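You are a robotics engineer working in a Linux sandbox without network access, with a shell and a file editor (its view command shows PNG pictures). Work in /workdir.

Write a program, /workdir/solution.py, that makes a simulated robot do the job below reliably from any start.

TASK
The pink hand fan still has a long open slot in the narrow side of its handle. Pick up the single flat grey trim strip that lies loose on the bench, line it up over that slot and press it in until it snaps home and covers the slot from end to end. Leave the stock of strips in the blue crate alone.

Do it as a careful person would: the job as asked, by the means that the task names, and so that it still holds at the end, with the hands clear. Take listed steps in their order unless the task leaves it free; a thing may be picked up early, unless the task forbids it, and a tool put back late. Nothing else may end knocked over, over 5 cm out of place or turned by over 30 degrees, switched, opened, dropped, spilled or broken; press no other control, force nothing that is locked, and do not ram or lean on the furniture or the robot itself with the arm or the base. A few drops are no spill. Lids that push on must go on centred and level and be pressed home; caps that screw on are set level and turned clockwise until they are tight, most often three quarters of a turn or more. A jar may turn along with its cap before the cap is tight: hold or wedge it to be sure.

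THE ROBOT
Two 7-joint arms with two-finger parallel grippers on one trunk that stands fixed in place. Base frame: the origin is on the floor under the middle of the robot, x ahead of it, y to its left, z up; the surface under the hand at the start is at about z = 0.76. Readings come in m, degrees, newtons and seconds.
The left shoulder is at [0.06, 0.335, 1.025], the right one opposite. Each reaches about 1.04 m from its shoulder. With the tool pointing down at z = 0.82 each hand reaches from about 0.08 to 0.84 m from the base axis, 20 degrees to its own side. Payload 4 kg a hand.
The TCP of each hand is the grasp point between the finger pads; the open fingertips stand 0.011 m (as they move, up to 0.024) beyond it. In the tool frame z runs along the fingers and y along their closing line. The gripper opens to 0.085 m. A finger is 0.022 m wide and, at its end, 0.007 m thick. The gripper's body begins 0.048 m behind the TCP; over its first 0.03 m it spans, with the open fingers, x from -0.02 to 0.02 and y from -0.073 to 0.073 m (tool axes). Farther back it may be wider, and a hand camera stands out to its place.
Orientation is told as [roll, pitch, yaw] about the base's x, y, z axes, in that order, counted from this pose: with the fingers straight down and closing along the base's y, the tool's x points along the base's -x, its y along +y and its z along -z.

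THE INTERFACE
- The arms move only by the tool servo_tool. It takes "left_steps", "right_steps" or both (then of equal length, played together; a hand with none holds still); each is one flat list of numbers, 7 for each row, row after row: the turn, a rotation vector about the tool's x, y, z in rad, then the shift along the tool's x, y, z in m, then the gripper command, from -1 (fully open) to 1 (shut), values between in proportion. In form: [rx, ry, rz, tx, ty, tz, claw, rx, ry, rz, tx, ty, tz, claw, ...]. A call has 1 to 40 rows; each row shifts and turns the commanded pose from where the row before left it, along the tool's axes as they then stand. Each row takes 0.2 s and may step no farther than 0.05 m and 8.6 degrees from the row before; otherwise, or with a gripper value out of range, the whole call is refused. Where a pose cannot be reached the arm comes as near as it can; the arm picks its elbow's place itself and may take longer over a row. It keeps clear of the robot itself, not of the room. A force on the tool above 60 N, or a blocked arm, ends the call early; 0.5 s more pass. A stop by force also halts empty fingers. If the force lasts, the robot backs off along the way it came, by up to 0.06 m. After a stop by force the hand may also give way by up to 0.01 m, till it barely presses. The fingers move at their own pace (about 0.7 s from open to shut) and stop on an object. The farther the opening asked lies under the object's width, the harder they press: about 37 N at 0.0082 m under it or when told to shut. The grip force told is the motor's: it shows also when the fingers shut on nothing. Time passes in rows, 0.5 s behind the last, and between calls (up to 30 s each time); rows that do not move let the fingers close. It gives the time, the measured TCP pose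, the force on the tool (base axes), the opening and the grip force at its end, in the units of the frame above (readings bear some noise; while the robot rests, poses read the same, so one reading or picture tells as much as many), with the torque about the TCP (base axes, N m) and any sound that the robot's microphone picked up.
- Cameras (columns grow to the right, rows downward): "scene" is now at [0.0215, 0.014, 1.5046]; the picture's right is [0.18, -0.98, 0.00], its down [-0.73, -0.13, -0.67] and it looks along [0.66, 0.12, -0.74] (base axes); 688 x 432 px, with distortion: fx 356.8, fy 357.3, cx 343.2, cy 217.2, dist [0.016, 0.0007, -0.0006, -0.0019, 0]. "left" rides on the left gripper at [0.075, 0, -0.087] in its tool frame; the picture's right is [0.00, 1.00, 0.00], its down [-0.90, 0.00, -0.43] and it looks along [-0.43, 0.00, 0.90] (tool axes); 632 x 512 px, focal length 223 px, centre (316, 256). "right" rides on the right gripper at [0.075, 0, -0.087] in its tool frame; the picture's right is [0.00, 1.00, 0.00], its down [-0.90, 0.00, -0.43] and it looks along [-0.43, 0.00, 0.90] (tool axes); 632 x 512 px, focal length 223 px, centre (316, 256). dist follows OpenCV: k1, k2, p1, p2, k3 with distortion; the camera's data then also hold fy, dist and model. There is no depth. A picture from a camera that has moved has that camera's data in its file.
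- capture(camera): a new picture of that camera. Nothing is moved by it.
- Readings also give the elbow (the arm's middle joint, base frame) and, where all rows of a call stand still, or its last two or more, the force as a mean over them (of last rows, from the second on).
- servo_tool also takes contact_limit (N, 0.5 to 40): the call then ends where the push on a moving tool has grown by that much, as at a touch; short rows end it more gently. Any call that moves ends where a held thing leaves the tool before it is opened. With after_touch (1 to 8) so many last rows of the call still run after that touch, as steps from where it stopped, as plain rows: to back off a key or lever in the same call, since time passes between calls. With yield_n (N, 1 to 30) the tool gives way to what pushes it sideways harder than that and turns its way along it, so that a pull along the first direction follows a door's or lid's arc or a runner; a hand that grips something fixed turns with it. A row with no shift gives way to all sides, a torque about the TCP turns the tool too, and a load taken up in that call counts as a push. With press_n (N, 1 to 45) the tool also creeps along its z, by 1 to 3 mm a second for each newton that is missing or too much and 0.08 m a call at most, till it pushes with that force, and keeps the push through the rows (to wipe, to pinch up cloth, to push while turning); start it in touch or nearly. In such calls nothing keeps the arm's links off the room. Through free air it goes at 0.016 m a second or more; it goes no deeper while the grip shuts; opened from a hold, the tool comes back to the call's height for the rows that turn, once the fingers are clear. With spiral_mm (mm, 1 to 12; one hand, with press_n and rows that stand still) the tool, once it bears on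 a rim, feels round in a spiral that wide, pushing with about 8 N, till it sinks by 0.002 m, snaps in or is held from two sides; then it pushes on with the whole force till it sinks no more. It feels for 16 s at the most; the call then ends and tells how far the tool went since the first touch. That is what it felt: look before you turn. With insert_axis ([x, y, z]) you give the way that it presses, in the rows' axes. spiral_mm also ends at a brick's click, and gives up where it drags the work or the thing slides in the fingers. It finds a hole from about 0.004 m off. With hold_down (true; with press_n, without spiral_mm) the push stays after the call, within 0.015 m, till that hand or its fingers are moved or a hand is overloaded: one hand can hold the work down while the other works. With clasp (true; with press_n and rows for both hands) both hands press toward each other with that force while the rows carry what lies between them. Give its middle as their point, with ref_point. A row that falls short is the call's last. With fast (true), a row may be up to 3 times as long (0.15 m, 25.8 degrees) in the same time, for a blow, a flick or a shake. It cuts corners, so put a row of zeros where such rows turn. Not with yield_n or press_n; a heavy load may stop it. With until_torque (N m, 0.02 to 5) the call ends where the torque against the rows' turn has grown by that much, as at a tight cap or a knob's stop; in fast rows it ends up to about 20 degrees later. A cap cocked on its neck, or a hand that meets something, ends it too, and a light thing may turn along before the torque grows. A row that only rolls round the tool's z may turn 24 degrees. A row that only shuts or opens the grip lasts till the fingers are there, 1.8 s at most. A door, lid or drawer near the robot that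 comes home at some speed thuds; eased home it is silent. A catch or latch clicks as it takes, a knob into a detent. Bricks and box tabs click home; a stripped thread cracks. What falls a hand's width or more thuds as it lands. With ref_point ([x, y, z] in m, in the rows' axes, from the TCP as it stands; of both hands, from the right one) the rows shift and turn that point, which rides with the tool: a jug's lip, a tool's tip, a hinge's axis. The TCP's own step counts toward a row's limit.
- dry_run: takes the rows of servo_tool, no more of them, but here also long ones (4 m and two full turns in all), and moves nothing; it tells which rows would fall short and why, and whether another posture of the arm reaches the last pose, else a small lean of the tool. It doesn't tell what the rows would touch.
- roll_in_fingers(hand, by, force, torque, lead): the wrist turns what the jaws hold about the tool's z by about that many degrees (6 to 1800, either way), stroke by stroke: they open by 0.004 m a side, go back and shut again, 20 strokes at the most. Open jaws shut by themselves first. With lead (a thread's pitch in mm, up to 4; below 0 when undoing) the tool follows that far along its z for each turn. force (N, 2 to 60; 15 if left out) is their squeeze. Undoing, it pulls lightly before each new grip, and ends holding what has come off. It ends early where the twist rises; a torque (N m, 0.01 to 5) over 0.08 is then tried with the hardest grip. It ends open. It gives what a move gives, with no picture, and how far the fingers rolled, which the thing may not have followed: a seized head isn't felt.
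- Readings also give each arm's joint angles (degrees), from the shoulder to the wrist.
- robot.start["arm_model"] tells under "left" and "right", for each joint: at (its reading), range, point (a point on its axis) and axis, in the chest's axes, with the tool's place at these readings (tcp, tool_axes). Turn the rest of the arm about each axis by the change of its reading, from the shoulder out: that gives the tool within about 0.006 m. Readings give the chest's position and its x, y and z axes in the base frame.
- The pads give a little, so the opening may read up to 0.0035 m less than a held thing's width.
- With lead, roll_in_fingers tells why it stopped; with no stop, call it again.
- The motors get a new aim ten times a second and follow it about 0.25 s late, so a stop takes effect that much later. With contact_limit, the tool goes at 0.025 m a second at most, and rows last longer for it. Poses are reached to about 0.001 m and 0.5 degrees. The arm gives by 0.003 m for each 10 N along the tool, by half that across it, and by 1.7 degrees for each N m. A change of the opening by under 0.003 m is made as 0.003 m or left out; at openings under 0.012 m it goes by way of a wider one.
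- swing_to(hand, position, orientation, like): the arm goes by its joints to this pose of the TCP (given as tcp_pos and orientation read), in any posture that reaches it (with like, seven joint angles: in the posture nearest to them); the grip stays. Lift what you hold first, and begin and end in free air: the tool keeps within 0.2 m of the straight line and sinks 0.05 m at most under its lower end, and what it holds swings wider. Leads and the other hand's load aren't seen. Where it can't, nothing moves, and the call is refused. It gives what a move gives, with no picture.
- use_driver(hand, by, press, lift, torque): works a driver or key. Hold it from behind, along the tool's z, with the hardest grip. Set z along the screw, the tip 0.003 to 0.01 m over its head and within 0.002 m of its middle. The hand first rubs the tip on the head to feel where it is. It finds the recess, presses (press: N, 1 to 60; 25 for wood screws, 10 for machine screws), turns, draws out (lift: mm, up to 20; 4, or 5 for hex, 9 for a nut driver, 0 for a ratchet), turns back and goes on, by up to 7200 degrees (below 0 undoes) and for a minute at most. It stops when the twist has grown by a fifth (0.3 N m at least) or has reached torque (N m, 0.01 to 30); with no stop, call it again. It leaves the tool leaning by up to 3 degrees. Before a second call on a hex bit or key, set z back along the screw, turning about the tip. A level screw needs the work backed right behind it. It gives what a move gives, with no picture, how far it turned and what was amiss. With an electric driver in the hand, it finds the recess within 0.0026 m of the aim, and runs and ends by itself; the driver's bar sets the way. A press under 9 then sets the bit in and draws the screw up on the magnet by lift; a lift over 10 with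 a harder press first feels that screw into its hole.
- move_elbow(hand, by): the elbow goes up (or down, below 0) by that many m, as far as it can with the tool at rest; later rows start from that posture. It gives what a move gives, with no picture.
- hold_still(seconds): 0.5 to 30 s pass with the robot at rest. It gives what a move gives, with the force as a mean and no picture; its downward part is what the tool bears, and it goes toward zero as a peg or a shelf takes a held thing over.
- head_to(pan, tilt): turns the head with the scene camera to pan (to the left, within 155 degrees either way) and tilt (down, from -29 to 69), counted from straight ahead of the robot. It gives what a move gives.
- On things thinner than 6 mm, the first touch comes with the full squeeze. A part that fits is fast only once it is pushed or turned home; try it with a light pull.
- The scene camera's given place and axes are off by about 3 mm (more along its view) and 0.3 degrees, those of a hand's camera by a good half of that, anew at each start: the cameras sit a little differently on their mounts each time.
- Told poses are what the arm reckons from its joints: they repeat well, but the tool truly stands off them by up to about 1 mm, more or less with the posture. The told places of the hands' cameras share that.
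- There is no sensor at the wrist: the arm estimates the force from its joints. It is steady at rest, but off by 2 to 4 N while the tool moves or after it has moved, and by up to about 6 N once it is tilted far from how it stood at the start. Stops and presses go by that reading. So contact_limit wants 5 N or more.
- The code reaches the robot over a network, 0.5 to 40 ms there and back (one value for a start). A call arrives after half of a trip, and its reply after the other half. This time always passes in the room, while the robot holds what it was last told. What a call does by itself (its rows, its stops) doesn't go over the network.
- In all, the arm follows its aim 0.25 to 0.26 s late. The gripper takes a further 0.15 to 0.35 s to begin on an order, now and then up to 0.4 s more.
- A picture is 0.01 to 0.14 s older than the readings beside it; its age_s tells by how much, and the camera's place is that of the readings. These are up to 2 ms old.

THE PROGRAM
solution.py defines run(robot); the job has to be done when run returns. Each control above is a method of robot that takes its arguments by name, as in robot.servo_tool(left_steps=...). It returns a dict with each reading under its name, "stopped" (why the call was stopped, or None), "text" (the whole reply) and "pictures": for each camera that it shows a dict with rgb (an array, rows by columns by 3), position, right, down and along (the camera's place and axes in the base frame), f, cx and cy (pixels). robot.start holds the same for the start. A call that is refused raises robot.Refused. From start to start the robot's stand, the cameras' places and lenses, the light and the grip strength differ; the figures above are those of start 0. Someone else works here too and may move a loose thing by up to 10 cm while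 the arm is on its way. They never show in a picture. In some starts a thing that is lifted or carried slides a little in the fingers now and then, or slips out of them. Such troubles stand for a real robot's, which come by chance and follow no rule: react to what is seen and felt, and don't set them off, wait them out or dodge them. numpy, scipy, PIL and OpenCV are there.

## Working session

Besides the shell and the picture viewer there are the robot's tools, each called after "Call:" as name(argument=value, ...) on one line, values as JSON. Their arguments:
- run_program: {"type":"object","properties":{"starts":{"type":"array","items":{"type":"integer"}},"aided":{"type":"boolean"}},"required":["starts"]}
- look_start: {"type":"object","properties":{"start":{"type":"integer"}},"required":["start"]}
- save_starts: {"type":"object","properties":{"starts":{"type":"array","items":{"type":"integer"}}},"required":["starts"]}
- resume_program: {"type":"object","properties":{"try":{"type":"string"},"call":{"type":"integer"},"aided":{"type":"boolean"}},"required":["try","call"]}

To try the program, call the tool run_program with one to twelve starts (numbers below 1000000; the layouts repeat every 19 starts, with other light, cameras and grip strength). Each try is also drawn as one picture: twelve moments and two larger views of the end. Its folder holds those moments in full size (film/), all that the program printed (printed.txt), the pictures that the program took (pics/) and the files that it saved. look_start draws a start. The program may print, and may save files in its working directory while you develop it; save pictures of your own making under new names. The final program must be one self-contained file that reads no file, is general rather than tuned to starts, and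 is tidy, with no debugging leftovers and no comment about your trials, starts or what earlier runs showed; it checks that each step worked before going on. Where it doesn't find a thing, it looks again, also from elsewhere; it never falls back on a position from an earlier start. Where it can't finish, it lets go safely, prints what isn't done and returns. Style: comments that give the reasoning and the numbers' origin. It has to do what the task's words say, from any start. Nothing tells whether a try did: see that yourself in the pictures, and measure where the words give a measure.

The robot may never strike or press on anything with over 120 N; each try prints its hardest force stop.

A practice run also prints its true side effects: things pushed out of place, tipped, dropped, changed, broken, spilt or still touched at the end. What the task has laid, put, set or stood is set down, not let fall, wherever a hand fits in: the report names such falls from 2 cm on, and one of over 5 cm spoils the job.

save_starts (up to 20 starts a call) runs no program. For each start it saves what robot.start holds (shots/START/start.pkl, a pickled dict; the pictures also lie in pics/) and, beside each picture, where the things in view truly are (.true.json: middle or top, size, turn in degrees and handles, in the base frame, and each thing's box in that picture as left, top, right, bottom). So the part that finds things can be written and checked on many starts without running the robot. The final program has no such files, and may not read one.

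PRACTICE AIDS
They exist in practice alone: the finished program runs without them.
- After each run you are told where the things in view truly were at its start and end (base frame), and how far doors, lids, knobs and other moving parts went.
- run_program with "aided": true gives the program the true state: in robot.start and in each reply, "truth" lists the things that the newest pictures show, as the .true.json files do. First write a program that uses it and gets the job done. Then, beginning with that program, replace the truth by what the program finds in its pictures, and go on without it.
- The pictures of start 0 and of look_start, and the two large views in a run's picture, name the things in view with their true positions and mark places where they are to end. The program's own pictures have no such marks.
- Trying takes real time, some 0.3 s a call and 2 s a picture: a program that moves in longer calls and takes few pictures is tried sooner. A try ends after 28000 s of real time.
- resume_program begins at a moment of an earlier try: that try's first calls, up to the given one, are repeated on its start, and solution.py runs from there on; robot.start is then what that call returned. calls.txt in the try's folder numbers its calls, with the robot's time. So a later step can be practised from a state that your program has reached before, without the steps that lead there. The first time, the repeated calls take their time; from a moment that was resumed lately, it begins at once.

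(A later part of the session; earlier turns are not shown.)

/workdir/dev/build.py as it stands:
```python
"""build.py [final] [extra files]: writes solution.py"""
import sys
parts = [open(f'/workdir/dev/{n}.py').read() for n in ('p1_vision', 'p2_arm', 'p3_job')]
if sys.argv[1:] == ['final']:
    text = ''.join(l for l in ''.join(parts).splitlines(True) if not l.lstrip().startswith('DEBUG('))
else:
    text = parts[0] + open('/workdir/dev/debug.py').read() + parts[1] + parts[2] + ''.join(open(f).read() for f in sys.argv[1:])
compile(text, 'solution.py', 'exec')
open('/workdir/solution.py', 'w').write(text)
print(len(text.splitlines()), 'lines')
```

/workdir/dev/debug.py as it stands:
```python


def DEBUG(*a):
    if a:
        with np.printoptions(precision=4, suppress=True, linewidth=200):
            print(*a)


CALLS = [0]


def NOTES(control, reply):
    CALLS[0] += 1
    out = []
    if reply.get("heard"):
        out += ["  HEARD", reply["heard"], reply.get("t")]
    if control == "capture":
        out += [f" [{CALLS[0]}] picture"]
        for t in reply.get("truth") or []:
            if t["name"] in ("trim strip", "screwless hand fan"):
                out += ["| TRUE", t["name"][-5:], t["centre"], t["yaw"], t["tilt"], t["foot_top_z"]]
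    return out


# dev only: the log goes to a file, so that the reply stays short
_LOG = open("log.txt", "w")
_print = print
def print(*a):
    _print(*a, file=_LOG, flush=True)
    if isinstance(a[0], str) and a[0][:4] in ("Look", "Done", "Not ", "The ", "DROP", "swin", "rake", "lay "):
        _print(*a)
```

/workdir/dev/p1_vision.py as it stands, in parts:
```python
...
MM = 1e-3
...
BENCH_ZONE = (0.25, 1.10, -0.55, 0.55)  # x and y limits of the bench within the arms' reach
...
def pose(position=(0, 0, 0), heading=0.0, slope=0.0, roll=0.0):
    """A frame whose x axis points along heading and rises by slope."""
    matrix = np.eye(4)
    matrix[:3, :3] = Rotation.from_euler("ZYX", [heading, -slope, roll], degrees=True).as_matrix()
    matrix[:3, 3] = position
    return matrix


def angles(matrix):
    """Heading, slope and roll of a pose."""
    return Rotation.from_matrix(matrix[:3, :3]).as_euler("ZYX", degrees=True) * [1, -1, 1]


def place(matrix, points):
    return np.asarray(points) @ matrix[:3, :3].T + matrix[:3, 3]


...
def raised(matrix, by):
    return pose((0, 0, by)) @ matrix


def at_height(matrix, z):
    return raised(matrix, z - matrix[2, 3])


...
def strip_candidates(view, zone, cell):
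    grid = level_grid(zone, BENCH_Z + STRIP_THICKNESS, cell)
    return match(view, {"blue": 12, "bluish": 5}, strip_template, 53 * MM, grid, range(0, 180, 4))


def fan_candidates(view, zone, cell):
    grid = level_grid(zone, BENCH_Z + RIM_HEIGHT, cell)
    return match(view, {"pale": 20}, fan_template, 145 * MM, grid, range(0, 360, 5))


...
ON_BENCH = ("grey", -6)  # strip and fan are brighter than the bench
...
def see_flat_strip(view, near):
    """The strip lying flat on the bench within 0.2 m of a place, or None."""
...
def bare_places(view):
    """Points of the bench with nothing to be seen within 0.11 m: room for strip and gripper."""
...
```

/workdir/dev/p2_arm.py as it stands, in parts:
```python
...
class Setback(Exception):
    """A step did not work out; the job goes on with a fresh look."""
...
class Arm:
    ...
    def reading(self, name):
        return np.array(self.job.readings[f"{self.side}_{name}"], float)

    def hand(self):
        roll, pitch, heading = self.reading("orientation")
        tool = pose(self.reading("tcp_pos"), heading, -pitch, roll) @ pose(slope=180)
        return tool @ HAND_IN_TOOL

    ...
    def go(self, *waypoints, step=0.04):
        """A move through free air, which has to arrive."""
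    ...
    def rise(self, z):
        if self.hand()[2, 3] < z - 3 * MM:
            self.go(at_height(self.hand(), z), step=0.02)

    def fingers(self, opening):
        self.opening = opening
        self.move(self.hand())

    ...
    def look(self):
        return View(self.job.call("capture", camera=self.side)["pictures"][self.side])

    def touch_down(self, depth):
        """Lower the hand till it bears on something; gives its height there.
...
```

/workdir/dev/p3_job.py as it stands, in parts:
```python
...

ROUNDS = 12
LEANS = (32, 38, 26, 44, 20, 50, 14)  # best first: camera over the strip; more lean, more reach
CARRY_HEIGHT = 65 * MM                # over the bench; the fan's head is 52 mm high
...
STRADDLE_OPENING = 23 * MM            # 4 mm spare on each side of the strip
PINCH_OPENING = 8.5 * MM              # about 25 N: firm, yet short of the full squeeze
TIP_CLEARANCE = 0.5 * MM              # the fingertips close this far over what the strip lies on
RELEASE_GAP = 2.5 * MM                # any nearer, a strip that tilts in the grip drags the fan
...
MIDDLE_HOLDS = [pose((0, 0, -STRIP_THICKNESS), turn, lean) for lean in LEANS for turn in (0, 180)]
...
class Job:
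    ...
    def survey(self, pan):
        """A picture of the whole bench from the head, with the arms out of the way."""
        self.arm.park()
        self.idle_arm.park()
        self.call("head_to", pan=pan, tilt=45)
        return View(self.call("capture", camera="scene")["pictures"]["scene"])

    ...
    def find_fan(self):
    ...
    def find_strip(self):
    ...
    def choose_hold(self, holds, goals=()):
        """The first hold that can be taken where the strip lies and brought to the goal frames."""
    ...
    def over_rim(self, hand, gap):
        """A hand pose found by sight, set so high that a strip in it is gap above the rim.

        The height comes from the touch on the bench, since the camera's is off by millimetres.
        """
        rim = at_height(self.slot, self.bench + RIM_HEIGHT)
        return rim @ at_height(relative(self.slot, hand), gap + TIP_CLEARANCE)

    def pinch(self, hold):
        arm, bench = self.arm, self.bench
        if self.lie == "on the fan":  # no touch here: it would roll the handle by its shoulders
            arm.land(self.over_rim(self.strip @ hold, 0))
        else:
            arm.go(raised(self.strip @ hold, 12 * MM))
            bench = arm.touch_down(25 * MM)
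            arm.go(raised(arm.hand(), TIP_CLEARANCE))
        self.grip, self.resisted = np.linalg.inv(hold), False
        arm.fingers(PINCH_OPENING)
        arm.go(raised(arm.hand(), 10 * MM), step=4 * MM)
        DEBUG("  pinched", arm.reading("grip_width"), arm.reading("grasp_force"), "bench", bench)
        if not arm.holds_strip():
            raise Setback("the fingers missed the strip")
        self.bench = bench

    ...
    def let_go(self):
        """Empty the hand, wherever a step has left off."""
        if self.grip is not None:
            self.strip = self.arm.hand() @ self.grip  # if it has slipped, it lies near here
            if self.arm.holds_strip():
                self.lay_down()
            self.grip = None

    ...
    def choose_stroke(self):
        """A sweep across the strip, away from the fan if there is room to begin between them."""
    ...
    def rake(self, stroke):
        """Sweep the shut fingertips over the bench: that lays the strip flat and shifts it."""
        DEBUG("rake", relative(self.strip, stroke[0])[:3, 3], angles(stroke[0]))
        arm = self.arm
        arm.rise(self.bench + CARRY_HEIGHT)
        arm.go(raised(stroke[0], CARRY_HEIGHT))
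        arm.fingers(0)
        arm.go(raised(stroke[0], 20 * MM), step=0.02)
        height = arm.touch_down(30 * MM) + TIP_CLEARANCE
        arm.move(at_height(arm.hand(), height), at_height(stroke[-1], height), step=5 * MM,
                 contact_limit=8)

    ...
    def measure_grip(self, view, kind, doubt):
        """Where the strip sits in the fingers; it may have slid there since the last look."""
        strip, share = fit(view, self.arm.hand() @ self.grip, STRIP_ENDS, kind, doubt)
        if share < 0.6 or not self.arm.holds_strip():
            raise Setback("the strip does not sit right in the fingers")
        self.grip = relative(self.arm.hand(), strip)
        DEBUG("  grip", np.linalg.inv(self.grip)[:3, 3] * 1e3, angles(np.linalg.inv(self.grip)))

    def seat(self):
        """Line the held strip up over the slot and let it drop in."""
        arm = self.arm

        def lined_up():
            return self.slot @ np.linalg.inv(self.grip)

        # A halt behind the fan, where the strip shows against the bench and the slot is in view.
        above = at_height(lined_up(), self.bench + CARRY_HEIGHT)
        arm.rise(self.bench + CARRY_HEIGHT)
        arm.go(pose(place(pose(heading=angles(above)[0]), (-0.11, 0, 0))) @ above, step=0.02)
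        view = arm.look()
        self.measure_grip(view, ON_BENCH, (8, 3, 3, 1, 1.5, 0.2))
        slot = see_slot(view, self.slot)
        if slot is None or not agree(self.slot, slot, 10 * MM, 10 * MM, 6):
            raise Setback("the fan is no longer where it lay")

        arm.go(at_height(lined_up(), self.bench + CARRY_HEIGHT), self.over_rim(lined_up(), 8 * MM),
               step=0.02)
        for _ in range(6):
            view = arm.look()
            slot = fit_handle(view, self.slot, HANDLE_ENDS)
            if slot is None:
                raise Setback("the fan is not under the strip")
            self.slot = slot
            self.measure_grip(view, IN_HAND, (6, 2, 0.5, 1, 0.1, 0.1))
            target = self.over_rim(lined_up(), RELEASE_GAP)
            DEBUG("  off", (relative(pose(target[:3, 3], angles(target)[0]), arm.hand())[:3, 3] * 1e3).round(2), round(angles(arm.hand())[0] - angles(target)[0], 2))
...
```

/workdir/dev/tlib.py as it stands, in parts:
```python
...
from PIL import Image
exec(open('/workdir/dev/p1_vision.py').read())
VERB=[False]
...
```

View /workdir/runs/023_start6/film.png

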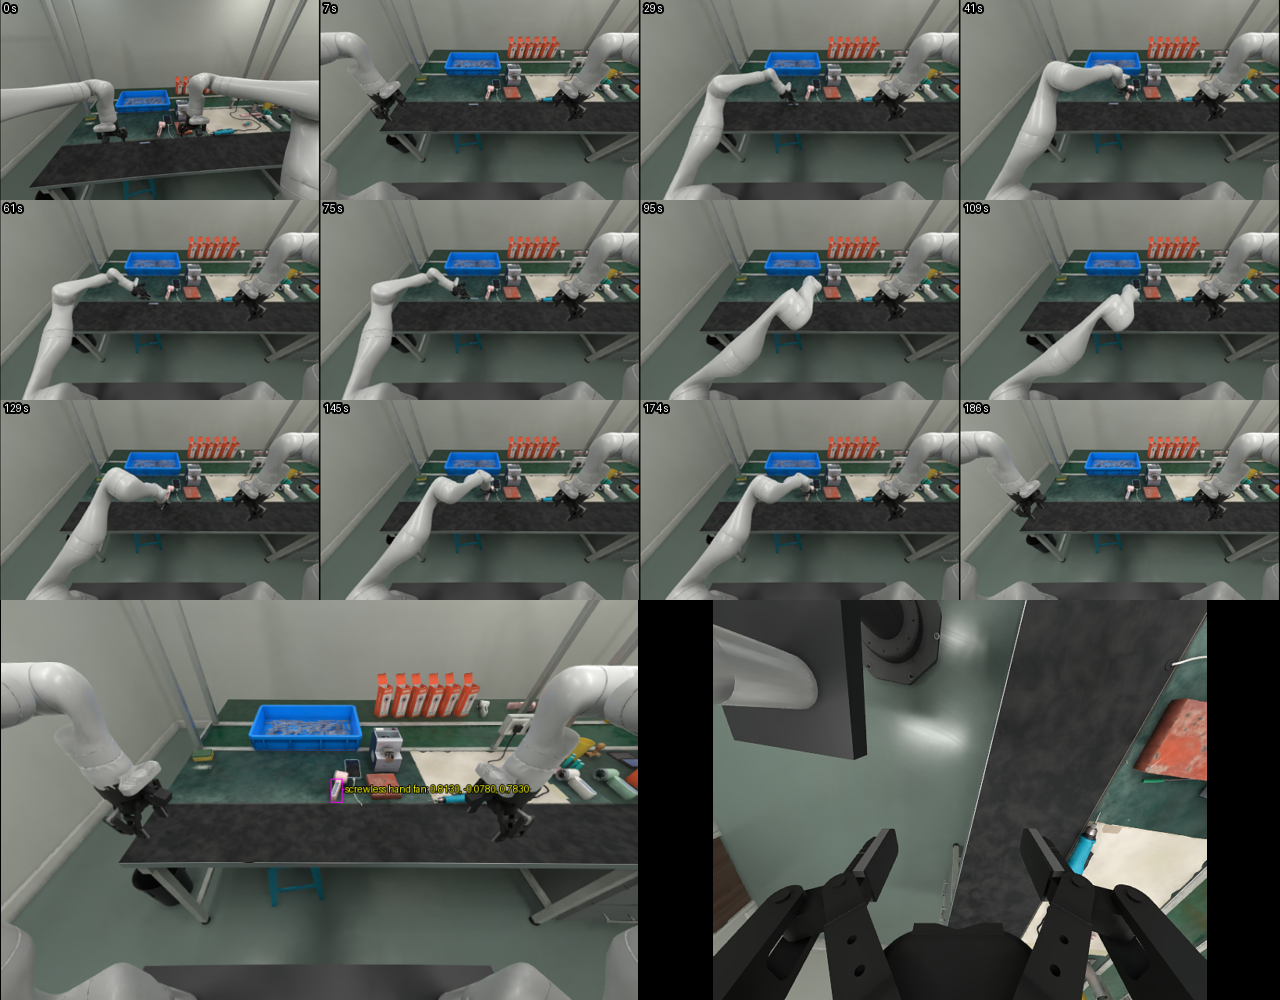

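```bash
cd /workdir && cat > dev/x_grip.py <<'E'


# dev only: is the pinch sound? pick, carry and lay down with two squeezes in turn
def run(robot):
    global PINCH_OPENING
    job = Job(robot)
    view = job.survey(pan=0)
    job.slot = fan_candidates(view, BENCH_ZONE, 3 * MM)[0][1]
    job.strip = strip_candidates(view, BENCH_ZONE, 3 * MM)[0][1]
    job.bare = bare_places(view)
    job.find_fan()
    for k in range(12):
        PINCH_OPENING = (0, 8.5 * MM)[k % 2]
        try:
            job.let_go()
            job.find_strip()
            if job.lie != "flat":
                _print("lie", job.lie); job.rake(job.choose_stroke()); continue
            hold = job.choose_hold(MIDDLE_HOLDS)
            job.arm.rise(job.bench + CARRY_HEIGHT)
            job.arm.opening = STRADDLE_OPENING
            job.arm.go(raised(job.strip @ hold, CARRY_HEIGHT), raised(job.strip @ hold, 14 * MM))
            job.strip = see_flat_strip(job.arm.look(), job.strip)
            job.pinch(hold)
            arm = job.arm
            f = float(arm.reading("grasp_force")); w = float(arm.reading("grip_width")); t0 = job.readings["t"]
            try:
                arm.rise(job.bench + CARRY_HEIGHT)
                h = arm.hand()
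                arm.go(pose((0, 0.08, 0)) @ h @ pose(), h, step=0.02)
                job.measure_grip(arm.look(), ON_BENCH, (8, 3, 3, 1, 1.5, 0.2))
                g = np.linalg.inv(job.grip)
                for _ in range(3):
                    arm.go(pose((0, 0.04, -0.02)) @ h, h, step=0.02)
                job.measure_grip(arm.look(), ON_BENCH, (8, 3, 3, 1, 1.5, 0.2))
                g2 = np.linalg.inv(job.grip)
                _print(k, PINCH_OPENING, f, w, "kept", (g[:3, 3] * 1e3).round(1), angles(g).round(1), (g2[:3, 3] * 1e3).round(1), angles(g2).round(1))
                arm.go(raised(h, -55 * MM), step=0.02); arm.touch_down(20 * MM); arm.fingers(30 * MM); job.strip = arm.hand() @ job.grip; job.grip = None
            except Setback as s:
                _print(k, PINCH_OPENING, f, w, "LOST after", round(job.readings["t"] - t0, 1), str(s)[:60])
        except Setback as s:
            _print(k, "setback", s)
E
python3 dev/build.py dev/x_grip.py
```

```text
1026 lines
```

Call:
run_program(starts=[6,9,7,4], aided=true)

```text
start 6: the program ran to its end; ended at 353 s after 228 calls; force stops 0; side effects: none; picture: runs/024_start6/film.png
truly, at the start (base frame, m): screwless hand fan middle [0.813, -0.079, 0.783], turned -18.0 degrees; trim strip middle [0.72, 0.05, 0.761], turned -90.0 degrees; charging cable middle [0.814, -0.17, 0.763]
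truly, at the end (base frame, m): screwless hand fan middle [0.813, -0.079, 0.783], turned -18.0 degrees; trim strip middle [0.7, 0.121, 0.761], turned 16.0 degrees; fan button middle [0.832, -0.072, 0.784], slid to -0.0 (shut 0.0, open 0.001); fan head middle [0.897, -0.106, 0.788], turned to 0.0 degrees (shut 0.0, open 80.0); charging cable middle [0.814, -0.17, 0.763]; phone middle [0.993, -0.174, 0.765], turned -91.0 degrees
truly, parts that move: fan head turns from 0 (shut) to 80 (open) degrees: 0 at the start, 0 to 0 on the way, 0 at the end; fan button slides from 0 (shut) to 1 (open) mm: -0 at the start, -0 to -0 on the way, -0 at the end
0 0 28.7 0.0144 LOST after 2.5 stopped in row 5 (left hand): the held thing left the tool; 
1 0.0085 16.6 0.0144 kept [0.1 0.6 0.8] [-0.3 32.2  0. ] [-0.4  0.5  1.4] [-0.6 31.5  0. ]
2 0 28.4 0.0144 kept [-0.7  0.4  1. ] [ 0.1 31.5  0. ] [-0.7  0.8  1.2] [ 0.1 31.2  0. ]
3 0.0085 16.3 0.0144 LOST after 1.3 stopped in row 3 (left hand): the held thing left the tool; 
4 0 29.1 0.0144 kept [-1.   0.5  0.3] [ 0.3 31.4  0. ] [-0.8 -0.1 -0.1] [ 0.3 31.1  0. ]
5 0.0085 17.1 0.0144 kept [0.4 0.3 0.9] [-0.2 31.1  0. ] [0.3 0.3 0.6] [-0.1 30.8  0. ]
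6 0 28.9 0.0144 kept [0.  0.7 0.6] [ 0.2 31.1  0. ] [-0.3  0.5  0.6] [ 0.2 30.9  0. ]
7 0.0085 17.7 0.0144 kept [0.3 0.4 1.4] [-0.3 32.1  0. ] [-0.   0.5  1.6] [-0.3 32.2  0. ]
8 0 28.8 0.0144 LOST after 2.6 stopped in row 5 (left hand): the held thing left the tool; 
9 0.0085 17.2 0.0144 kept [0.4 0.5 0.9] [ 0.3 31.5  0. ] [0.4 0.5 2.5] [ 0.  32.1  0. ]
9 0.0085 17.2 0.0144 LOST after 10.8 stopped in row 3 (left hand): the held thing left the tool; 
10 0 28.9 0.0144 LOST after 9.2 stopped in row 6 (left hand): the held thing left the tool; 
11 0.0085 17.0 0.0144 LOST after 9.0 stopped in row 6 (left hand): the held thing left the tool;

start 9: the program ran to its end; ended at 376 s after 239 calls; force stops 0; side effects: none; picture: runs/024_start9/film.png
truly, at the start (base frame, m): screwless hand fan middle [0.813, -0.079, 0.783], turned -18.0 degrees; trim strip middle [0.72, 0.05, 0.761], turned -90.0 degrees; charging cable middle [0.814, -0.17, 0.763]; red work block middle [0.85, -0.3, 0.775], turned -88.0 degrees
truly, at the end (base frame, m): screwless hand fan middle [0.813, -0.079, 0.783], turned -18.0 degrees; trim strip middle [0.656, 0.111, 0.761], turned -169.0 degrees; fan button middle [0.832, -0.072, 0.784], slid to -0.0 (shut 0.0, open 0.001); charging cable middle [0.814, -0.17, 0.763]; fan head middle [0.897, -0.106, 0.788], turned to 0.0 degrees (shut 0.0, open 80.0); phone middle [0.993, -0.174, 0.765], turned -91.0 degrees
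truly, parts that move: fan head turns from 0 (shut) to 80 (open) degrees: 0 at the start, 0 to 0 on the way, 0 at the end; fan button slides from 0 (shut) to 1 (open) mm: -0 at the start, -0 to -0 on the way, -0 at the end
0 0 35.1 0.0145 kept [-1.4 -0.1 -0.3] [ 0.7 32.1 -0. ] [-1.  -0.1  0.3] [ 0.7 32.5 -0. ]
1 0.0085 21.2 0.0145 kept [-0.1 -0.2 -0. ] [ 0.5 32.4 -0. ] [-0.4  0.2  0.2] [ 0.6 32.8 -0. ]
2 0 35.2 0.0145 LOST after 8.9 stopped in row 6 (left hand): the held thing left the tool; 
lie unsettled
rake [-0.     -0.022  -0.0148] [-88.  32.   0.]
4 0 35.3 0.0145 kept [-0.4  0.2 -1.5] [-0.1 29.6 -0. ] [-0.2 -0.3 -1.4] [-0.1 29.  -0. ]
5 0.0085 21.2 0.0145 LOST after 5.2 stopped in row 6 (left hand): the held thing left the tool; 
6 0 34.1 0.0145 kept [ 0.3 -0.1 -1. ] [-0.1 30.7 -0. ] [-0. -0. -1.] [-0.1 30.3 -0. ]
7 0.0085 21.4 0.0145 LOST after 3.6 stopped in row 10 (left hand): the held thing left the tool;
8 0 35.0 0.0145 kept [-0.2 -0.1 -1.3] [-180.    30.4   -0. ] [-0.2  0.1 -1.6] [-180.    29.8   -0. ]
9 0.0085 21.3 0.0145 kept [ 0.4  0.1 -0.2] [-179.2   32.    -0. ] [ 0.5 -0.3 -0.3] [-179.3   31.9   -0. ]
10 0 34.3 0.0145 kept [ 0.8 -0.2 -0.9] [-179.9   30.7   -0. ] [ 0.7 -0.3 -1. ] [-179.9   30.3   -0. ]
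11 0.0085 21.1 0.0145 kept [ 1.  -0.  -1.6] [179.8  30.9  -0. ] [ 0.6 -0.3 -1.5] [179.7  30.4  -0. ]

start 7: the program ran to its end; ended at 388 s after 254 calls; force stops 0; side effects: none; picture: runs/024_start7/film.png
truly, at the start (base frame, m): screwless hand fan middle [0.713, -0.079, 0.783], turned -18.0 degrees; charging cable middle [0.714, -0.17, 0.763]; red work block middle [0.75, -0.3, 0.775], turned -88.0 degrees; small screwdriver middle [0.791, -0.375, 0.764], turned -78.0 degrees; driver bit middle [0.653, -0.511, 0.777], turned to -0.0 degrees (shut 0.0, open 360.0); trim strip middle [0.62, 0.05, 0.761], turned -90.0 degrees; fan head middle [0.797, -0.106, 0.788], turned to 0.0 degrees (shut 0.0, open 80.0); charging plug middle [0.81, -0.171, 0.765], turned -91.0 degrees
truly, at the end (base frame, m): screwless hand fan middle [0.713, -0.079, 0.783], turned -18.0 degrees; trim strip middle [0.611, 0.074, 0.761], turned -2.0 degrees; fan button middle [0.732, -0.072, 0.784], slid to -0.0 (shut 0.0, open 0.001); fan head middle [0.797, -0.106, 0.788], turned to 0.0 degrees (shut 0.0, open 80.0); charging cable middle [0.714, -0.17, 0.763]; charging plug middle [0.81, -0.171, 0.765], turned -91.0 degrees; phone middle [0.893, -0.174, 0.765], turned -91.0 degrees; driver bit middle [0.653, -0.511, 0.777], turned to -0.0 degrees (shut 0.0, open 360.0); red work block middle [0.75, -0.3, 0.775], turned -88.0 degrees; plastic stool middle [0.68, 0.15, 0.226], turned -82.0 degrees
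truly, parts that move: driver bit turns from 0 (shut) to 360 (open) degrees: -0 at the start, -0 to -0 on the way, -0 at the end; fan head turns from 0 (shut) to 80 (open) degrees: 0 at the start, 0 to 0 on the way, 0 at the end; fan button slides from 0 (shut) to 1 (open) mm: -0 at the start, -0 to -0 on the way, -0 at the end
0 0 41.0 0.0145 kept [ 0.5  0.5 -5.2] [ 0.  33.2  0. ] [ 0.4  0.2 -5.2] [ 0.1 33.5  0. ]
1 0.0085 33.6 0.0145 LOST after 9.5 stopped in row 6 (left hand): the held thing left the tool; 
2 0 41.1 0.0145 kept [-0.1 -0.1 -5.9] [ 0.1 33.3  0. ] [ 0. -0. -6.] [ 0.1 33.7  0. ]
3 0.0085 32.9 0.0145 kept [-1.  -0.1 -5.9] [-0.2 32.3  0. ] [-0.9  0.1 -6. ] [-0.2 32.3  0. ]
4 0 40.9 0.0145 kept [-1.5 -0.2 -5.7] [-0.1 32.6  0. ] [-1.8  0.1 -5.9] [-0.2 32.7  0. ]
5 0.0085 33.8 0.0145 kept [ 0.6  0.1 -6.3] [ 0.1 31.  -0. ] [ 0.4 -0.  -6.2] [ 0.1 30.6 -0. ]
6 0 40.7 0.0145 kept [-0.6  0.3 -6.5] [-0.4 31.6  0. ] [-0.4 -0.1 -5.9] [-0. 33.  0.]
7 0.0085 33.6 0.0145 kept [-0.4  0.1 -6. ] [-0.2 31.7  0. ] [-0.5 -0.2 -6.3] [-0.2 31.4  0. ]
8 0 40.6 0.0145 LOST after 8.7 stopped in row 5 (left hand): the held thing left the tool; 
9 0.0085 32.0 0.0145 LOST after 7.7 stopped in row 1 (left hand): the held thing left the tool; 
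10 0 40.8 0.0145 kept [-1.2  0.1 -6.2] [ 0.  33.4  0. ] [-0.9 -0.1 -6.1] [-0.  33.8  0. ]
11 0.0085 32.6 0.0145 kept [-0.3  0.4 -6.4] [-0.3 31.3 -0. ] [-0.1  0.1 -6.6] [-0.2 31.  -0. ]

start 4: the program ran to its end; ended at 339 s after 227 calls; force stops 0; side effects: none; picture: runs/024_start4/film.png
truly, at the start (base frame, m): screwless hand fan middle [0.713, -0.079, 0.783], turned -18.0 degrees; trim strip middle [0.62, 0.05, 0.761], turned -90.0 degrees; charging cable middle [0.714, -0.17, 0.763]
truly, at the end (base frame, m): screwless hand fan middle [0.713, -0.079, 0.783], turned -18.0 degrees; trim strip middle [0.65, 0.133, 0.761], turned 7.0 degrees; fan button middle [0.732, -0.072, 0.784], slid to -0.0 (shut 0.0, open 0.001); fan head middle [0.797, -0.106, 0.788], turned to 0.0 degrees (shut 0.0, open 80.0); charging cable middle [0.714, -0.17, 0.763]; driver bit middle [0.653, -0.511, 0.777], turned to -0.0 degrees (shut 0.0, open 360.0); phone middle [0.893, -0.174, 0.765], turned -91.0 degrees
truly, parts that move: driver bit turns from 0 (shut) to 360 (open) degrees: -0 at the start, -0 to -0 on the way, -0 at the end; fan head turns from 0 (shut) to 80 (open) degrees: 0 at the start, 0 to 0 on the way, 0 at the end; fan button slides from 0 (shut) to 1 (open) mm: -0 at the start, -0 to -0 on the way, -0 at the end
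0 0 35.0 0.0144 kept [-1.2  0.2 -2.3] [-0.2 31.6  0. ] [-0.9  0.3 -2.4] [-0.2 31.5  0. ]
1 0.0085 21.0 0.0144 LOST after 1.6 stopped in row 1 (left hand): the held thing left the tool; 
2 0 34.6 0.0144 kept [-0.9  0.3 -2.5] [ 0.1 32.8 -0. ] [-0.9  0.3 -2. ] [ 0.1 33.1 -0. ]
3 0.0085 17.5 0.0144 LOST after 8.8 stopped in row 6 (left hand): the held thing left the tool; 
4 0 34.5 0.0144 kept [-0.   0.3 -3.6] [ 0.5 30.5  0. ] [-0.2  0.3 -2.8] [-0.1 31.5  0. ]
5 0.0085 17.7 0.0144 LOST after 3.8 stopped in row 10 (left hand): the held thing left the tool;
6 0 35.2 0.0144 LOST after 6.7 stopped in row 5 (left hand): the held thing left the tool; 
7 0.0085 20.6 0.0144 kept [-0.7  0.3 -1.9] [ 0.  34.8 -0. ] [-0.7  0.1 -1.8] [ 0.1 35.7 -0. ]
8 0 34.6 0.0144 kept [-1.5  0.1 -1.7] [-0.5 33.8  0. ] [-1.4  0.1 -1.8] [-0.5 34.1  0. ]
9 0.0085 20.6 0.0144 LOST after 6.2 stopped in row 3 (left hand): the held thing left the tool; 
10 0 34.5 0.0144 kept [-0.   0.2 -2.2] [-0.3 31.3  0. ] [ 0.1  0.2 -2.4] [-0.3 31.   0. ]
11 0.0085 20.0 0.0144 LOST after 4.9 stopped in row 4 (left hand): the held thing left the tool;
```

Call:
run_program(starts=[0,2], aided=true)

```text
start 0: the program ran to its end; ended at 421 s after 269 calls; force stops 0; side effects: none; picture: runs/025_start0/film.png
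truly, at the start (base frame, m): screwless hand fan middle [0.813, -0.079, 0.783], turned -18.0 degrees; trim strip middle [0.72, 0.05, 0.761], turned -90.0 degrees; charging cable middle [0.814, -0.17, 0.763]; red work block middle [0.85, -0.3, 0.775], turned -88.0 degrees
truly, at the end (base frame, m): screwless hand fan middle [0.813, -0.079, 0.783], turned -18.0 degrees; trim strip middle [0.72, 0.042, 0.761], turned -90.0 degrees; fan button middle [0.832, -0.072, 0.784], slid to -0.0 (shut 0.0, open 0.001); fan head middle [0.897, -0.106, 0.788], turned to 0.0 degrees (shut 0.0, open 80.0); charging cable middle [0.814, -0.17, 0.763]; charging plug middle [0.91, -0.172, 0.765], turned -91.0 degrees; phone middle [0.993, -0.174, 0.765], turned -91.0 degrees; red work block middle [0.85, -0.3, 0.775], turned -88.0 degrees; plastic stool middle [0.78, 0.15, 0.226], turned -82.0 degrees; small screwdriver middle [0.891, -0.375, 0.764], turned -78.0 degrees
truly, parts that move: fan head turns from 0 (shut) to 80 (open) degrees: 0 at the start, 0 to 0 on the way, 0 at the end; fan button slides from 0 (shut) to 1 (open) mm: -0 at the start, -0 to -0 on the way, -0 at the end
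0 0 36.6 0.0144 kept [ 0.6 -0.7  2.3] [ 0.2 30.8 -0. ] [ 1.  -0.1  2.1] [ 0.2 30.6 -0. ]
1 0.0085 22.8 0.0144 kept [-0.8 -0.5  2.7] [-0.1 33.2  0. ] [-1.2 -0.8  3.1] [-0.  33.7  0. ]
2 0 36.8 0.0144 kept [-0.1 -0.6  1.6] [ 0.1 32.  -0. ] [ 0.1 -0.5  1.9] [ 0.  32.1 -0. ]
3 0.0085 22.6 0.0144 kept [-0.7 -0.6  2. ] [-0.  31.5  0. ] [-0.5 -0.2  2.2] [-0.  31.5  0. ]
4 0 36.4 0.0144 kept [ 0.9 -0.4  2.1] [-0.2 32.1  0. ] [ 0.9 -0.8  2.1] [-0.2 32.1  0. ]
5 0.0085 22.7 0.0144 kept [-0.4 -0.2  2.2] [ 0.1 31.4 -0. ] [-0.1 -0.2  2.3] [ 0.1 31.3 -0. ]
6 0 36.5 0.0144 kept [ 0.  -0.7  2.3] [ 0.  31.9 -0. ] [-0.3 -0.4  2.2] [-0.  31.9 -0. ]
7 0.0085 21.5 0.0144 kept [ 0.3 -0.3  2.1] [ 0.3 31.3 -0. ] [ 0.2 -0.4  2.2] [ 0.2 31.2 -0. ]
8 0 36.9 0.0144 kept [ 0.5 -0.4  2.1] [ 0.2 30.7 -0. ] [ 0.9 -0.3  1.6] [ 0.2 30.3 -0. ]
9 0.0085 23.4 0.0144 kept [-1.1 -0.1  2.3] [-0.1 32.1 -0. ] [-0.7 -0.5  2.5] [-0.  32.4 -0. ]
10 0 36.3 0.0144 kept [-0.5 -0.3  1.8] [ 0.3 30.3 -0. ] [ 0.  -0.6  1.5] [ 0.3 29.8 -0. ]
11 0.0085 22.0 0.0144 kept [-0.2 -0.3  2.4] [ 0.3 30.7 -0. ] [ 0.3 -0.   3. ] [ 0.3 30.4 -0. ]

start 2: the program ran to its end; ended at 415 s after 269 calls; force stops 0; side effects: none; picture: runs/025_start2/film.png
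truly, at the start (base frame, m): screwless hand fan middle [0.763, -0.079, 0.783], turned -18.0 degrees; charging cable middle [0.764, -0.17, 0.763]; trim strip middle [0.67, 0.05, 0.761], turned -90.0 degrees; red work block middle [0.8, -0.3, 0.775], turned -88.0 degrees; fan head middle [0.847, -0.106, 0.788], turned to 0.0 degrees (shut 0.0, open 80.0); charging plug middle [0.86, -0.171, 0.765], turned -91.0 degrees; driver bit middle [0.703, -0.511, 0.777], turned to -0.0 degrees (shut 0.0, open 360.0)
truly, at the end (base frame, m): screwless hand fan middle [0.763, -0.079, 0.783], turned -18.0 degrees; trim strip middle [0.677, 0.042, 0.761], turned -90.0 degrees; fan button middle [0.782, -0.072, 0.784], slid to -0.0 (shut 0.0, open 0.001); fan head middle [0.847, -0.106, 0.788], turned to 0.0 degrees (shut 0.0, open 80.0); charging cable middle [0.764, -0.17, 0.763]; charging plug middle [0.86, -0.171, 0.765], turned -91.0 degrees; phone middle [0.943, -0.174, 0.765], turned -91.0 degrees; red work block middle [0.8, -0.3, 0.775], turned -88.0 degrees; driver bit middle [0.703, -0.511, 0.777], turned to -0.0 degrees (shut 0.0, open 360.0); small screwdriver middle [0.841, -0.375, 0.764], turned -78.0 degrees; plastic stool middle [0.73, 0.15, 0.226], turned -82.0 degrees
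truly, parts that move: fan head turns from 0 (shut) to 80 (open) degrees: 0 at the start, 0 to 0 on the way, 0 at the end; driver bit turns from 0 (shut) to 360 (open) degrees: -0 at the start, -0 to -0 on the way, -0 at the end; fan button slides from 0 (shut) to 1 (open) mm: -0 at the start, -0 to -0 on the way, -0 at the end
0 0 28.9 0.0144 kept [-0.3 -1.5 -0.7] [-0.2 33.5 -0. ] [-0.5 -1.5 -0.4] [-0.1 34.3 -0. ]
1 0.0085 23.1 0.0144 kept [ 0.6 -1.5 -1. ] [ 0. 33. -0.] [ 0.6 -1.7 -0.8] [ 0.  33.7 -0. ]
2 0 29.3 0.0144 kept [-0.1 -1.6 -1.1] [-0.2 32.3 -0. ] [-0.1 -1.6 -0.9] [-0.1 32.8 -0. ]
3 0.0085 23.1 0.0144 kept [-2.  -1.4 -0.8] [ 0.  33.5 -0. ] [-1.9 -1.3 -0.5] [-0.  34.1 -0. ]
4 0 28.4 0.0144 kept [-1.  -1.6 -0.8] [ 0.  33.3 -0. ] [-1.  -1.7 -0.7] [ 0.1 34.  -0. ]
5 0.0085 22.6 0.0144 kept [-0.2 -1.6 -0.9] [-0.1 33.6 -0. ] [-0.4 -1.7 -0.6] [-0.  34.1 -0. ]
6 0 28.2 0.0144 kept [-0.9 -1.9 -0.7] [ 0.  33.4 -0. ] [-1.1 -1.6 -0.1] [-0. 34. -0.]
7 0.0085 22.9 0.0144 kept [ 0.2 -1.3 -0.8] [-0.  33.3 -0. ] [-0.4 -1.7 -0.7] [ 0.  33.7 -0. ]
8 0 28.6 0.0144 kept [-1.3 -1.6 -0.6] [ 0.1 32.8 -0. ] [-1.  -1.4 -0.7] [ 0.1 33.1 -0. ]
9 0.0085 21.9 0.0144 kept [-1.3 -1.4 -1.1] [ 0.1 32.7 -0. ] [-1.7 -1.4 -0.8] [ 0.  32.9 -0. ]
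10 0 28.7 0.0144 kept [-0.8 -1.7 -0.7] [ 0.  33.3 -0. ] [-1.  -1.6 -0.5] [-0.  33.8 -0. ]
11 0.0085 22.4 0.0144 kept [-0.4 -1.3 -1. ] [-0.  33.1 -0. ] [-0.7 -1.5 -0.4] [-0.1 33.9 -0. ]
```

```bash
cd /workdir && python3 - <<'E'
def sub(f,a,b):
    s=open(f).read(); assert s.count(a)==1,(f,a,s.count(a)); open(f,'w').write(s.replace(a,b))
V,A,J='dev/p1_vision.py','dev/p2_arm.py','dev/p3_job.py'
sub(J,'''PINCH_OPENING = 8.5 * MM              # about 25 N: firm, yet short of the full squeeze
''','')
sub(J,'arm.fingers(PINCH_OPENING)','arm.fingers(0)')
sub(J,'ROUNDS = 12\n','ROUNDS = 24                           # a strip that has slipped out may take three to get back\n')
sub(J,'''        # A halt behind the fan, where the strip shows against the bench and the slot is in view.
        above = at_height(lined_up(), self.bench + CARRY_HEIGHT)
        arm.rise(self.bench + CARRY_HEIGHT)
        arm.go(pose(place(pose(heading=angles(above)[0]), (-0.11, 0, 0))) @ above, step=0.02)
''','''        # A halt behind the fan, where the strip shows against the bench and the slot is in view.
        behind = pose(place(pose(heading=angles(self.slot)[0]), (-0.11, 0, 0)))
        arm.rise(self.bench + CARRY_HEIGHT)
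        arm.go(behind @ at_height(lined_up(), self.bench + CARRY_HEIGHT), step=0.02)
''')
sub(J,'''        arm.go(at_height(lined_up(), self.bench + CARRY_HEIGHT), self.over_rim(lined_up(), 8 * MM),
               step=0.02)
''','''        hover = self.over_rim(lined_up(), 8 * MM)
        arm.go(behind @ hover, hover, step=0.02)
''')
E
cat > dev/x_drop.py <<'E'


# dev only: the first seatings drop the strip on purpose, to try the recoveries
_seat = Job.seat
def seat(self):
    self.dropped = getattr(self, "dropped", 0) + 1
    if self.dropped > DROPS or self.swung:
        return _seat(self)
    rng = np.random.default_rng()
    x, y, gap, yaw, roll = SCENARIO(rng)
    print("DROP", np.round([x, y, gap, yaw, roll], 1))
    arm = self.arm
    target = self.over_rim(self.slot @ pose((x * MM, y * MM, 0), yaw, 0, roll) @ np.linalg.inv(self.grip), gap * MM)
    arm.rise(max(self.bench + CARRY_HEIGHT, target[2, 3]))
    arm.go(at_height(target, max(self.bench + CARRY_HEIGHT, target[2, 3])), target, step=0.02)
    arm.fingers(30 * MM)
    arm.fingers(30 * MM)
    raise Setback("dropped on purpose")
Job.seat = seat
E
cat > dev/s_butt.py <<'E'
DROPS = 3
def SCENARIO(rng):
    return rng.uniform(-85, -40), rng.uniform(-4, 4), rng.uniform(7, 10), rng.normal(0, 3), rng.uniform(-10, 10)
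E
python3 dev/build.py dev/x_drop.py dev/s_butt.py
```

```text
1005 lines
```

Call:
run_program(starts=[0,1,2,5], aided=true)

```text
start 0: the program ran to its end; ended at 497 s after 218 calls; force stops 0; side effects: none; picture: runs/026_start0/film.png
truly, at the start (base frame, m): screwless hand fan middle [0.813, -0.079, 0.783], turned -18.0 degrees; trim strip middle [0.72, 0.05, 0.761], turned -90.0 degrees; charging cable middle [0.814, -0.17, 0.763]; red work block middle [0.85, -0.3, 0.775], turned -88.0 degrees
truly, at the end (base frame, m): screwless hand fan middle [0.813, -0.079, 0.783], turned -18.0 degrees
truly, parts that move: fan head turns from 0 (shut) to 80 (open) degrees: 0 at the start, 0 to 0 on the way, 0 at the end; fan button slides from 0 (shut) to 1 (open) mm: -0 at the start, -0 to -0 on the way, -0 at the end; driver bit turns from 0 (shut) to 360 (open) degrees: -0 at the start, -0 to -0 on the way, -0 at the end
DROP [-59.   -1.6   9.8  -1.2  -9.4]
Looking again: dropped on purpose
rake [ 0.03    0.022  -0.0214] [-4. 32.  0.]
lay down False [0.59   0.09   0.7705]
DROP [-57.5   1.4   7.6  -1.6  -0.2]
Looking again: dropped on purpose
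lay down True [0.59   0.09   0.7692]
Looking again: the left arm fell short
Looking again: the left arm fell short
Looking again: the left arm fell short
Looking again: the left arm fell short
Looking again: the left arm fell short
Looking again: the left arm fell short
Looking again: the left arm fell short
Looking again: the left arm fell short
Looking again: the left arm fell short
Looking again: the left arm fell short
Looking again: the left arm fell short
Looking again: the left arm fell short
Looking again: the left arm fell short
Looking again: the left arm fell short
Looking again: the left arm fell short
Looking again: the left arm fell short
Looking again: the left arm fell short
Looking again: the left arm fell short
Looking again: the left arm fell short
Not done: the strip is not pressed into the slot, because it did not snap in within 24 rounds

start 1: the program ran to its end; ended at 188 s after 120 calls; force stops 0; side effects: none; picture: runs/026_start1/film.png
truly, at the start (base frame, m): screwless hand fan middle [0.713, -0.079, 0.783], turned -18.0 degrees; charging cable middle [0.714, -0.17, 0.763]; trim strip middle [0.62, 0.05, 0.761], turned -90.0 degrees; red work block middle [0.75, -0.3, 0.775], turned -88.0 degrees; small screwdriver middle [0.791, -0.375, 0.764], turned -78.0 degrees; fan head middle [0.797, -0.106, 0.788], turned to 0.0 degrees (shut 0.0, open 80.0); driver bit middle [0.653, -0.511, 0.777], turned to -0.0 degrees (shut 0.0, open 360.0); charging plug middle [0.81, -0.171, 0.765], turned -91.0 degrees
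truly, at the end (base frame, m): screwless hand fan middle [0.713, -0.079, 0.783], turned -18.0 degrees; driver bit middle [0.653, -0.511, 0.777], turned to -0.0 degrees (shut 0.0, open 360.0); small screw middle [0.658, -0.357, 0.761], turned 30.0 degrees
truly, parts that move: fan head turns from 0 (shut) to 80 (open) degrees: 0 at the start, 0 to 0 on the way, 0 at the end; driver bit turns from 0 (shut) to 360 (open) degrees: -0 at the start, -0 to -0 on the way, -0 at the end; fan button slides from 0 (shut) to 1 (open) mm: -0 at the start, -0 to -0 on the way, -0 at the end
DROP [-64.6  -3.4   8.8  -2.4  -6.6]
Looking again: dropped on purpose
lay down False [0.49   0.09   0.7705]
DROP [-40.2  -0.    9.1   1.4   1.9]
Looking again: dropped on purpose
DROP [-40.9   2.9   7.5   6.6  -7.6]
Looking again: dropped on purpose
Done: the strip has snapped home and covers the slot.

start 2: the program ran to its end; ended at 289 s after 163 calls; force stops 0; side effects: none; picture: runs/026_start2/film.png
truly, at the start (base frame, m): screwless hand fan middle [0.763, -0.079, 0.783], turned -18.0 degrees; charging cable middle [0.764, -0.17, 0.763]; trim strip middle [0.67, 0.05, 0.761], turned -90.0 degrees; red work block middle [0.8, -0.3, 0.775], turned -88.0 degrees; fan head middle [0.847, -0.106, 0.788], turned to 0.0 degrees (shut 0.0, open 80.0); charging plug middle [0.86, -0.171, 0.765], turned -91.0 degrees; driver bit middle [0.703, -0.511, 0.777], turned to -0.0 degrees (shut 0.0, open 360.0)
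truly, at the end (base frame, m): screwless hand fan middle [0.763, -0.078, 0.783], turned -18.0 degrees; driver bit middle [0.703, -0.511, 0.777], turned to -0.0 degrees (shut 0.0, open 360.0); small screw middle [0.708, -0.357, 0.761], turned 30.0 degrees
truly, parts that move: fan head turns from 0 (shut) to 80 (open) degrees: 0 at the start, 0 to 0 on the way, 0 at the end; driver bit turns from 0 (shut) to 360 (open) degrees: -0 at the start, -0 to -0 on the way, -0 at the end; fan button slides from 0 (shut) to 1 (open) mm: -0 at the start, -0 to -0 on the way, -0 at the end
DROP [-60.6  -1.2   7.7   0.9   4.3]
Looking again: dropped on purpose
Looking again: the strip is no longer where it lay
rake [ 0.03    0.022  -0.0211] [-2. 32. -0.]
DROP [-40.3  -1.7   9.8   1.1  -9.8]
Looking again: dropped on purpose
DROP [-42.1  -3.1   8.1   4.3  -3.2]
Looking again: dropped on purpose
rake [-0.03   -0.022  -0.0212] [ 0. 32.  0.]
lay down False [0.53 0.09 0.77]
Done: the strip has snapped home and covers the slot.

start 5: the program ran to its end; ended at 322 s after 181 calls; force stops 0; side effects: none; picture: runs/026_start5/film.png
truly, at the start (base frame, m): screwless hand fan middle [0.763, -0.079, 0.783], turned -18.0 degrees; trim strip middle [0.67, 0.05, 0.761], turned -90.0 degrees; charging cable middle [0.764, -0.17, 0.763]; red work block middle [0.8, -0.3, 0.775], turned -88.0 degrees; driver bit middle [0.703, -0.511, 0.777], turned to -0.0 degrees (shut 0.0, open 360.0); small screwdriver middle [0.841, -0.375, 0.764], turned -78.0 degrees
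truly, at the end (base frame, m): screwless hand fan middle [0.763, -0.079, 0.783], turned -18.0 degrees; driver bit middle [0.703, -0.511, 0.777], turned to -0.0 degrees (shut 0.0, open 360.0); small screw middle [0.708, -0.357, 0.761], turned 30.0 degrees
truly, parts that move: driver bit turns from 0 (shut) to 360 (open) degrees: -0 at the start, -0 to -0 on the way, -0 at the end; fan head turns from 0 (shut) to 80 (open) degrees: 0 at the start, 0 to 0 on the way, 0 at the end; fan button slides from 0 (shut) to 1 (open) mm: -0 at the start, -0 to -0 on the way, -0 at the end
DROP [-79.2   1.6   8.   -2.6  -8.2]
Looking again: dropped on purpose
lay down False [0.53   0.09   0.7697]
DROP [-76.6  -1.7   8.2  -3.1  -2. ]
Looking again: dropped on purpose
lay down False [0.53   0.09   0.7697]
DROP [-56.1   3.8   8.2  -3.4   7.4]
Looking again: dropped on purpose
rake [ 0.03    0.022  -0.0213] [-8. 32.  0.]
lay down False [0.53   0.09   0.7699]
Done: the strip has snapped home and covers the slot.
```

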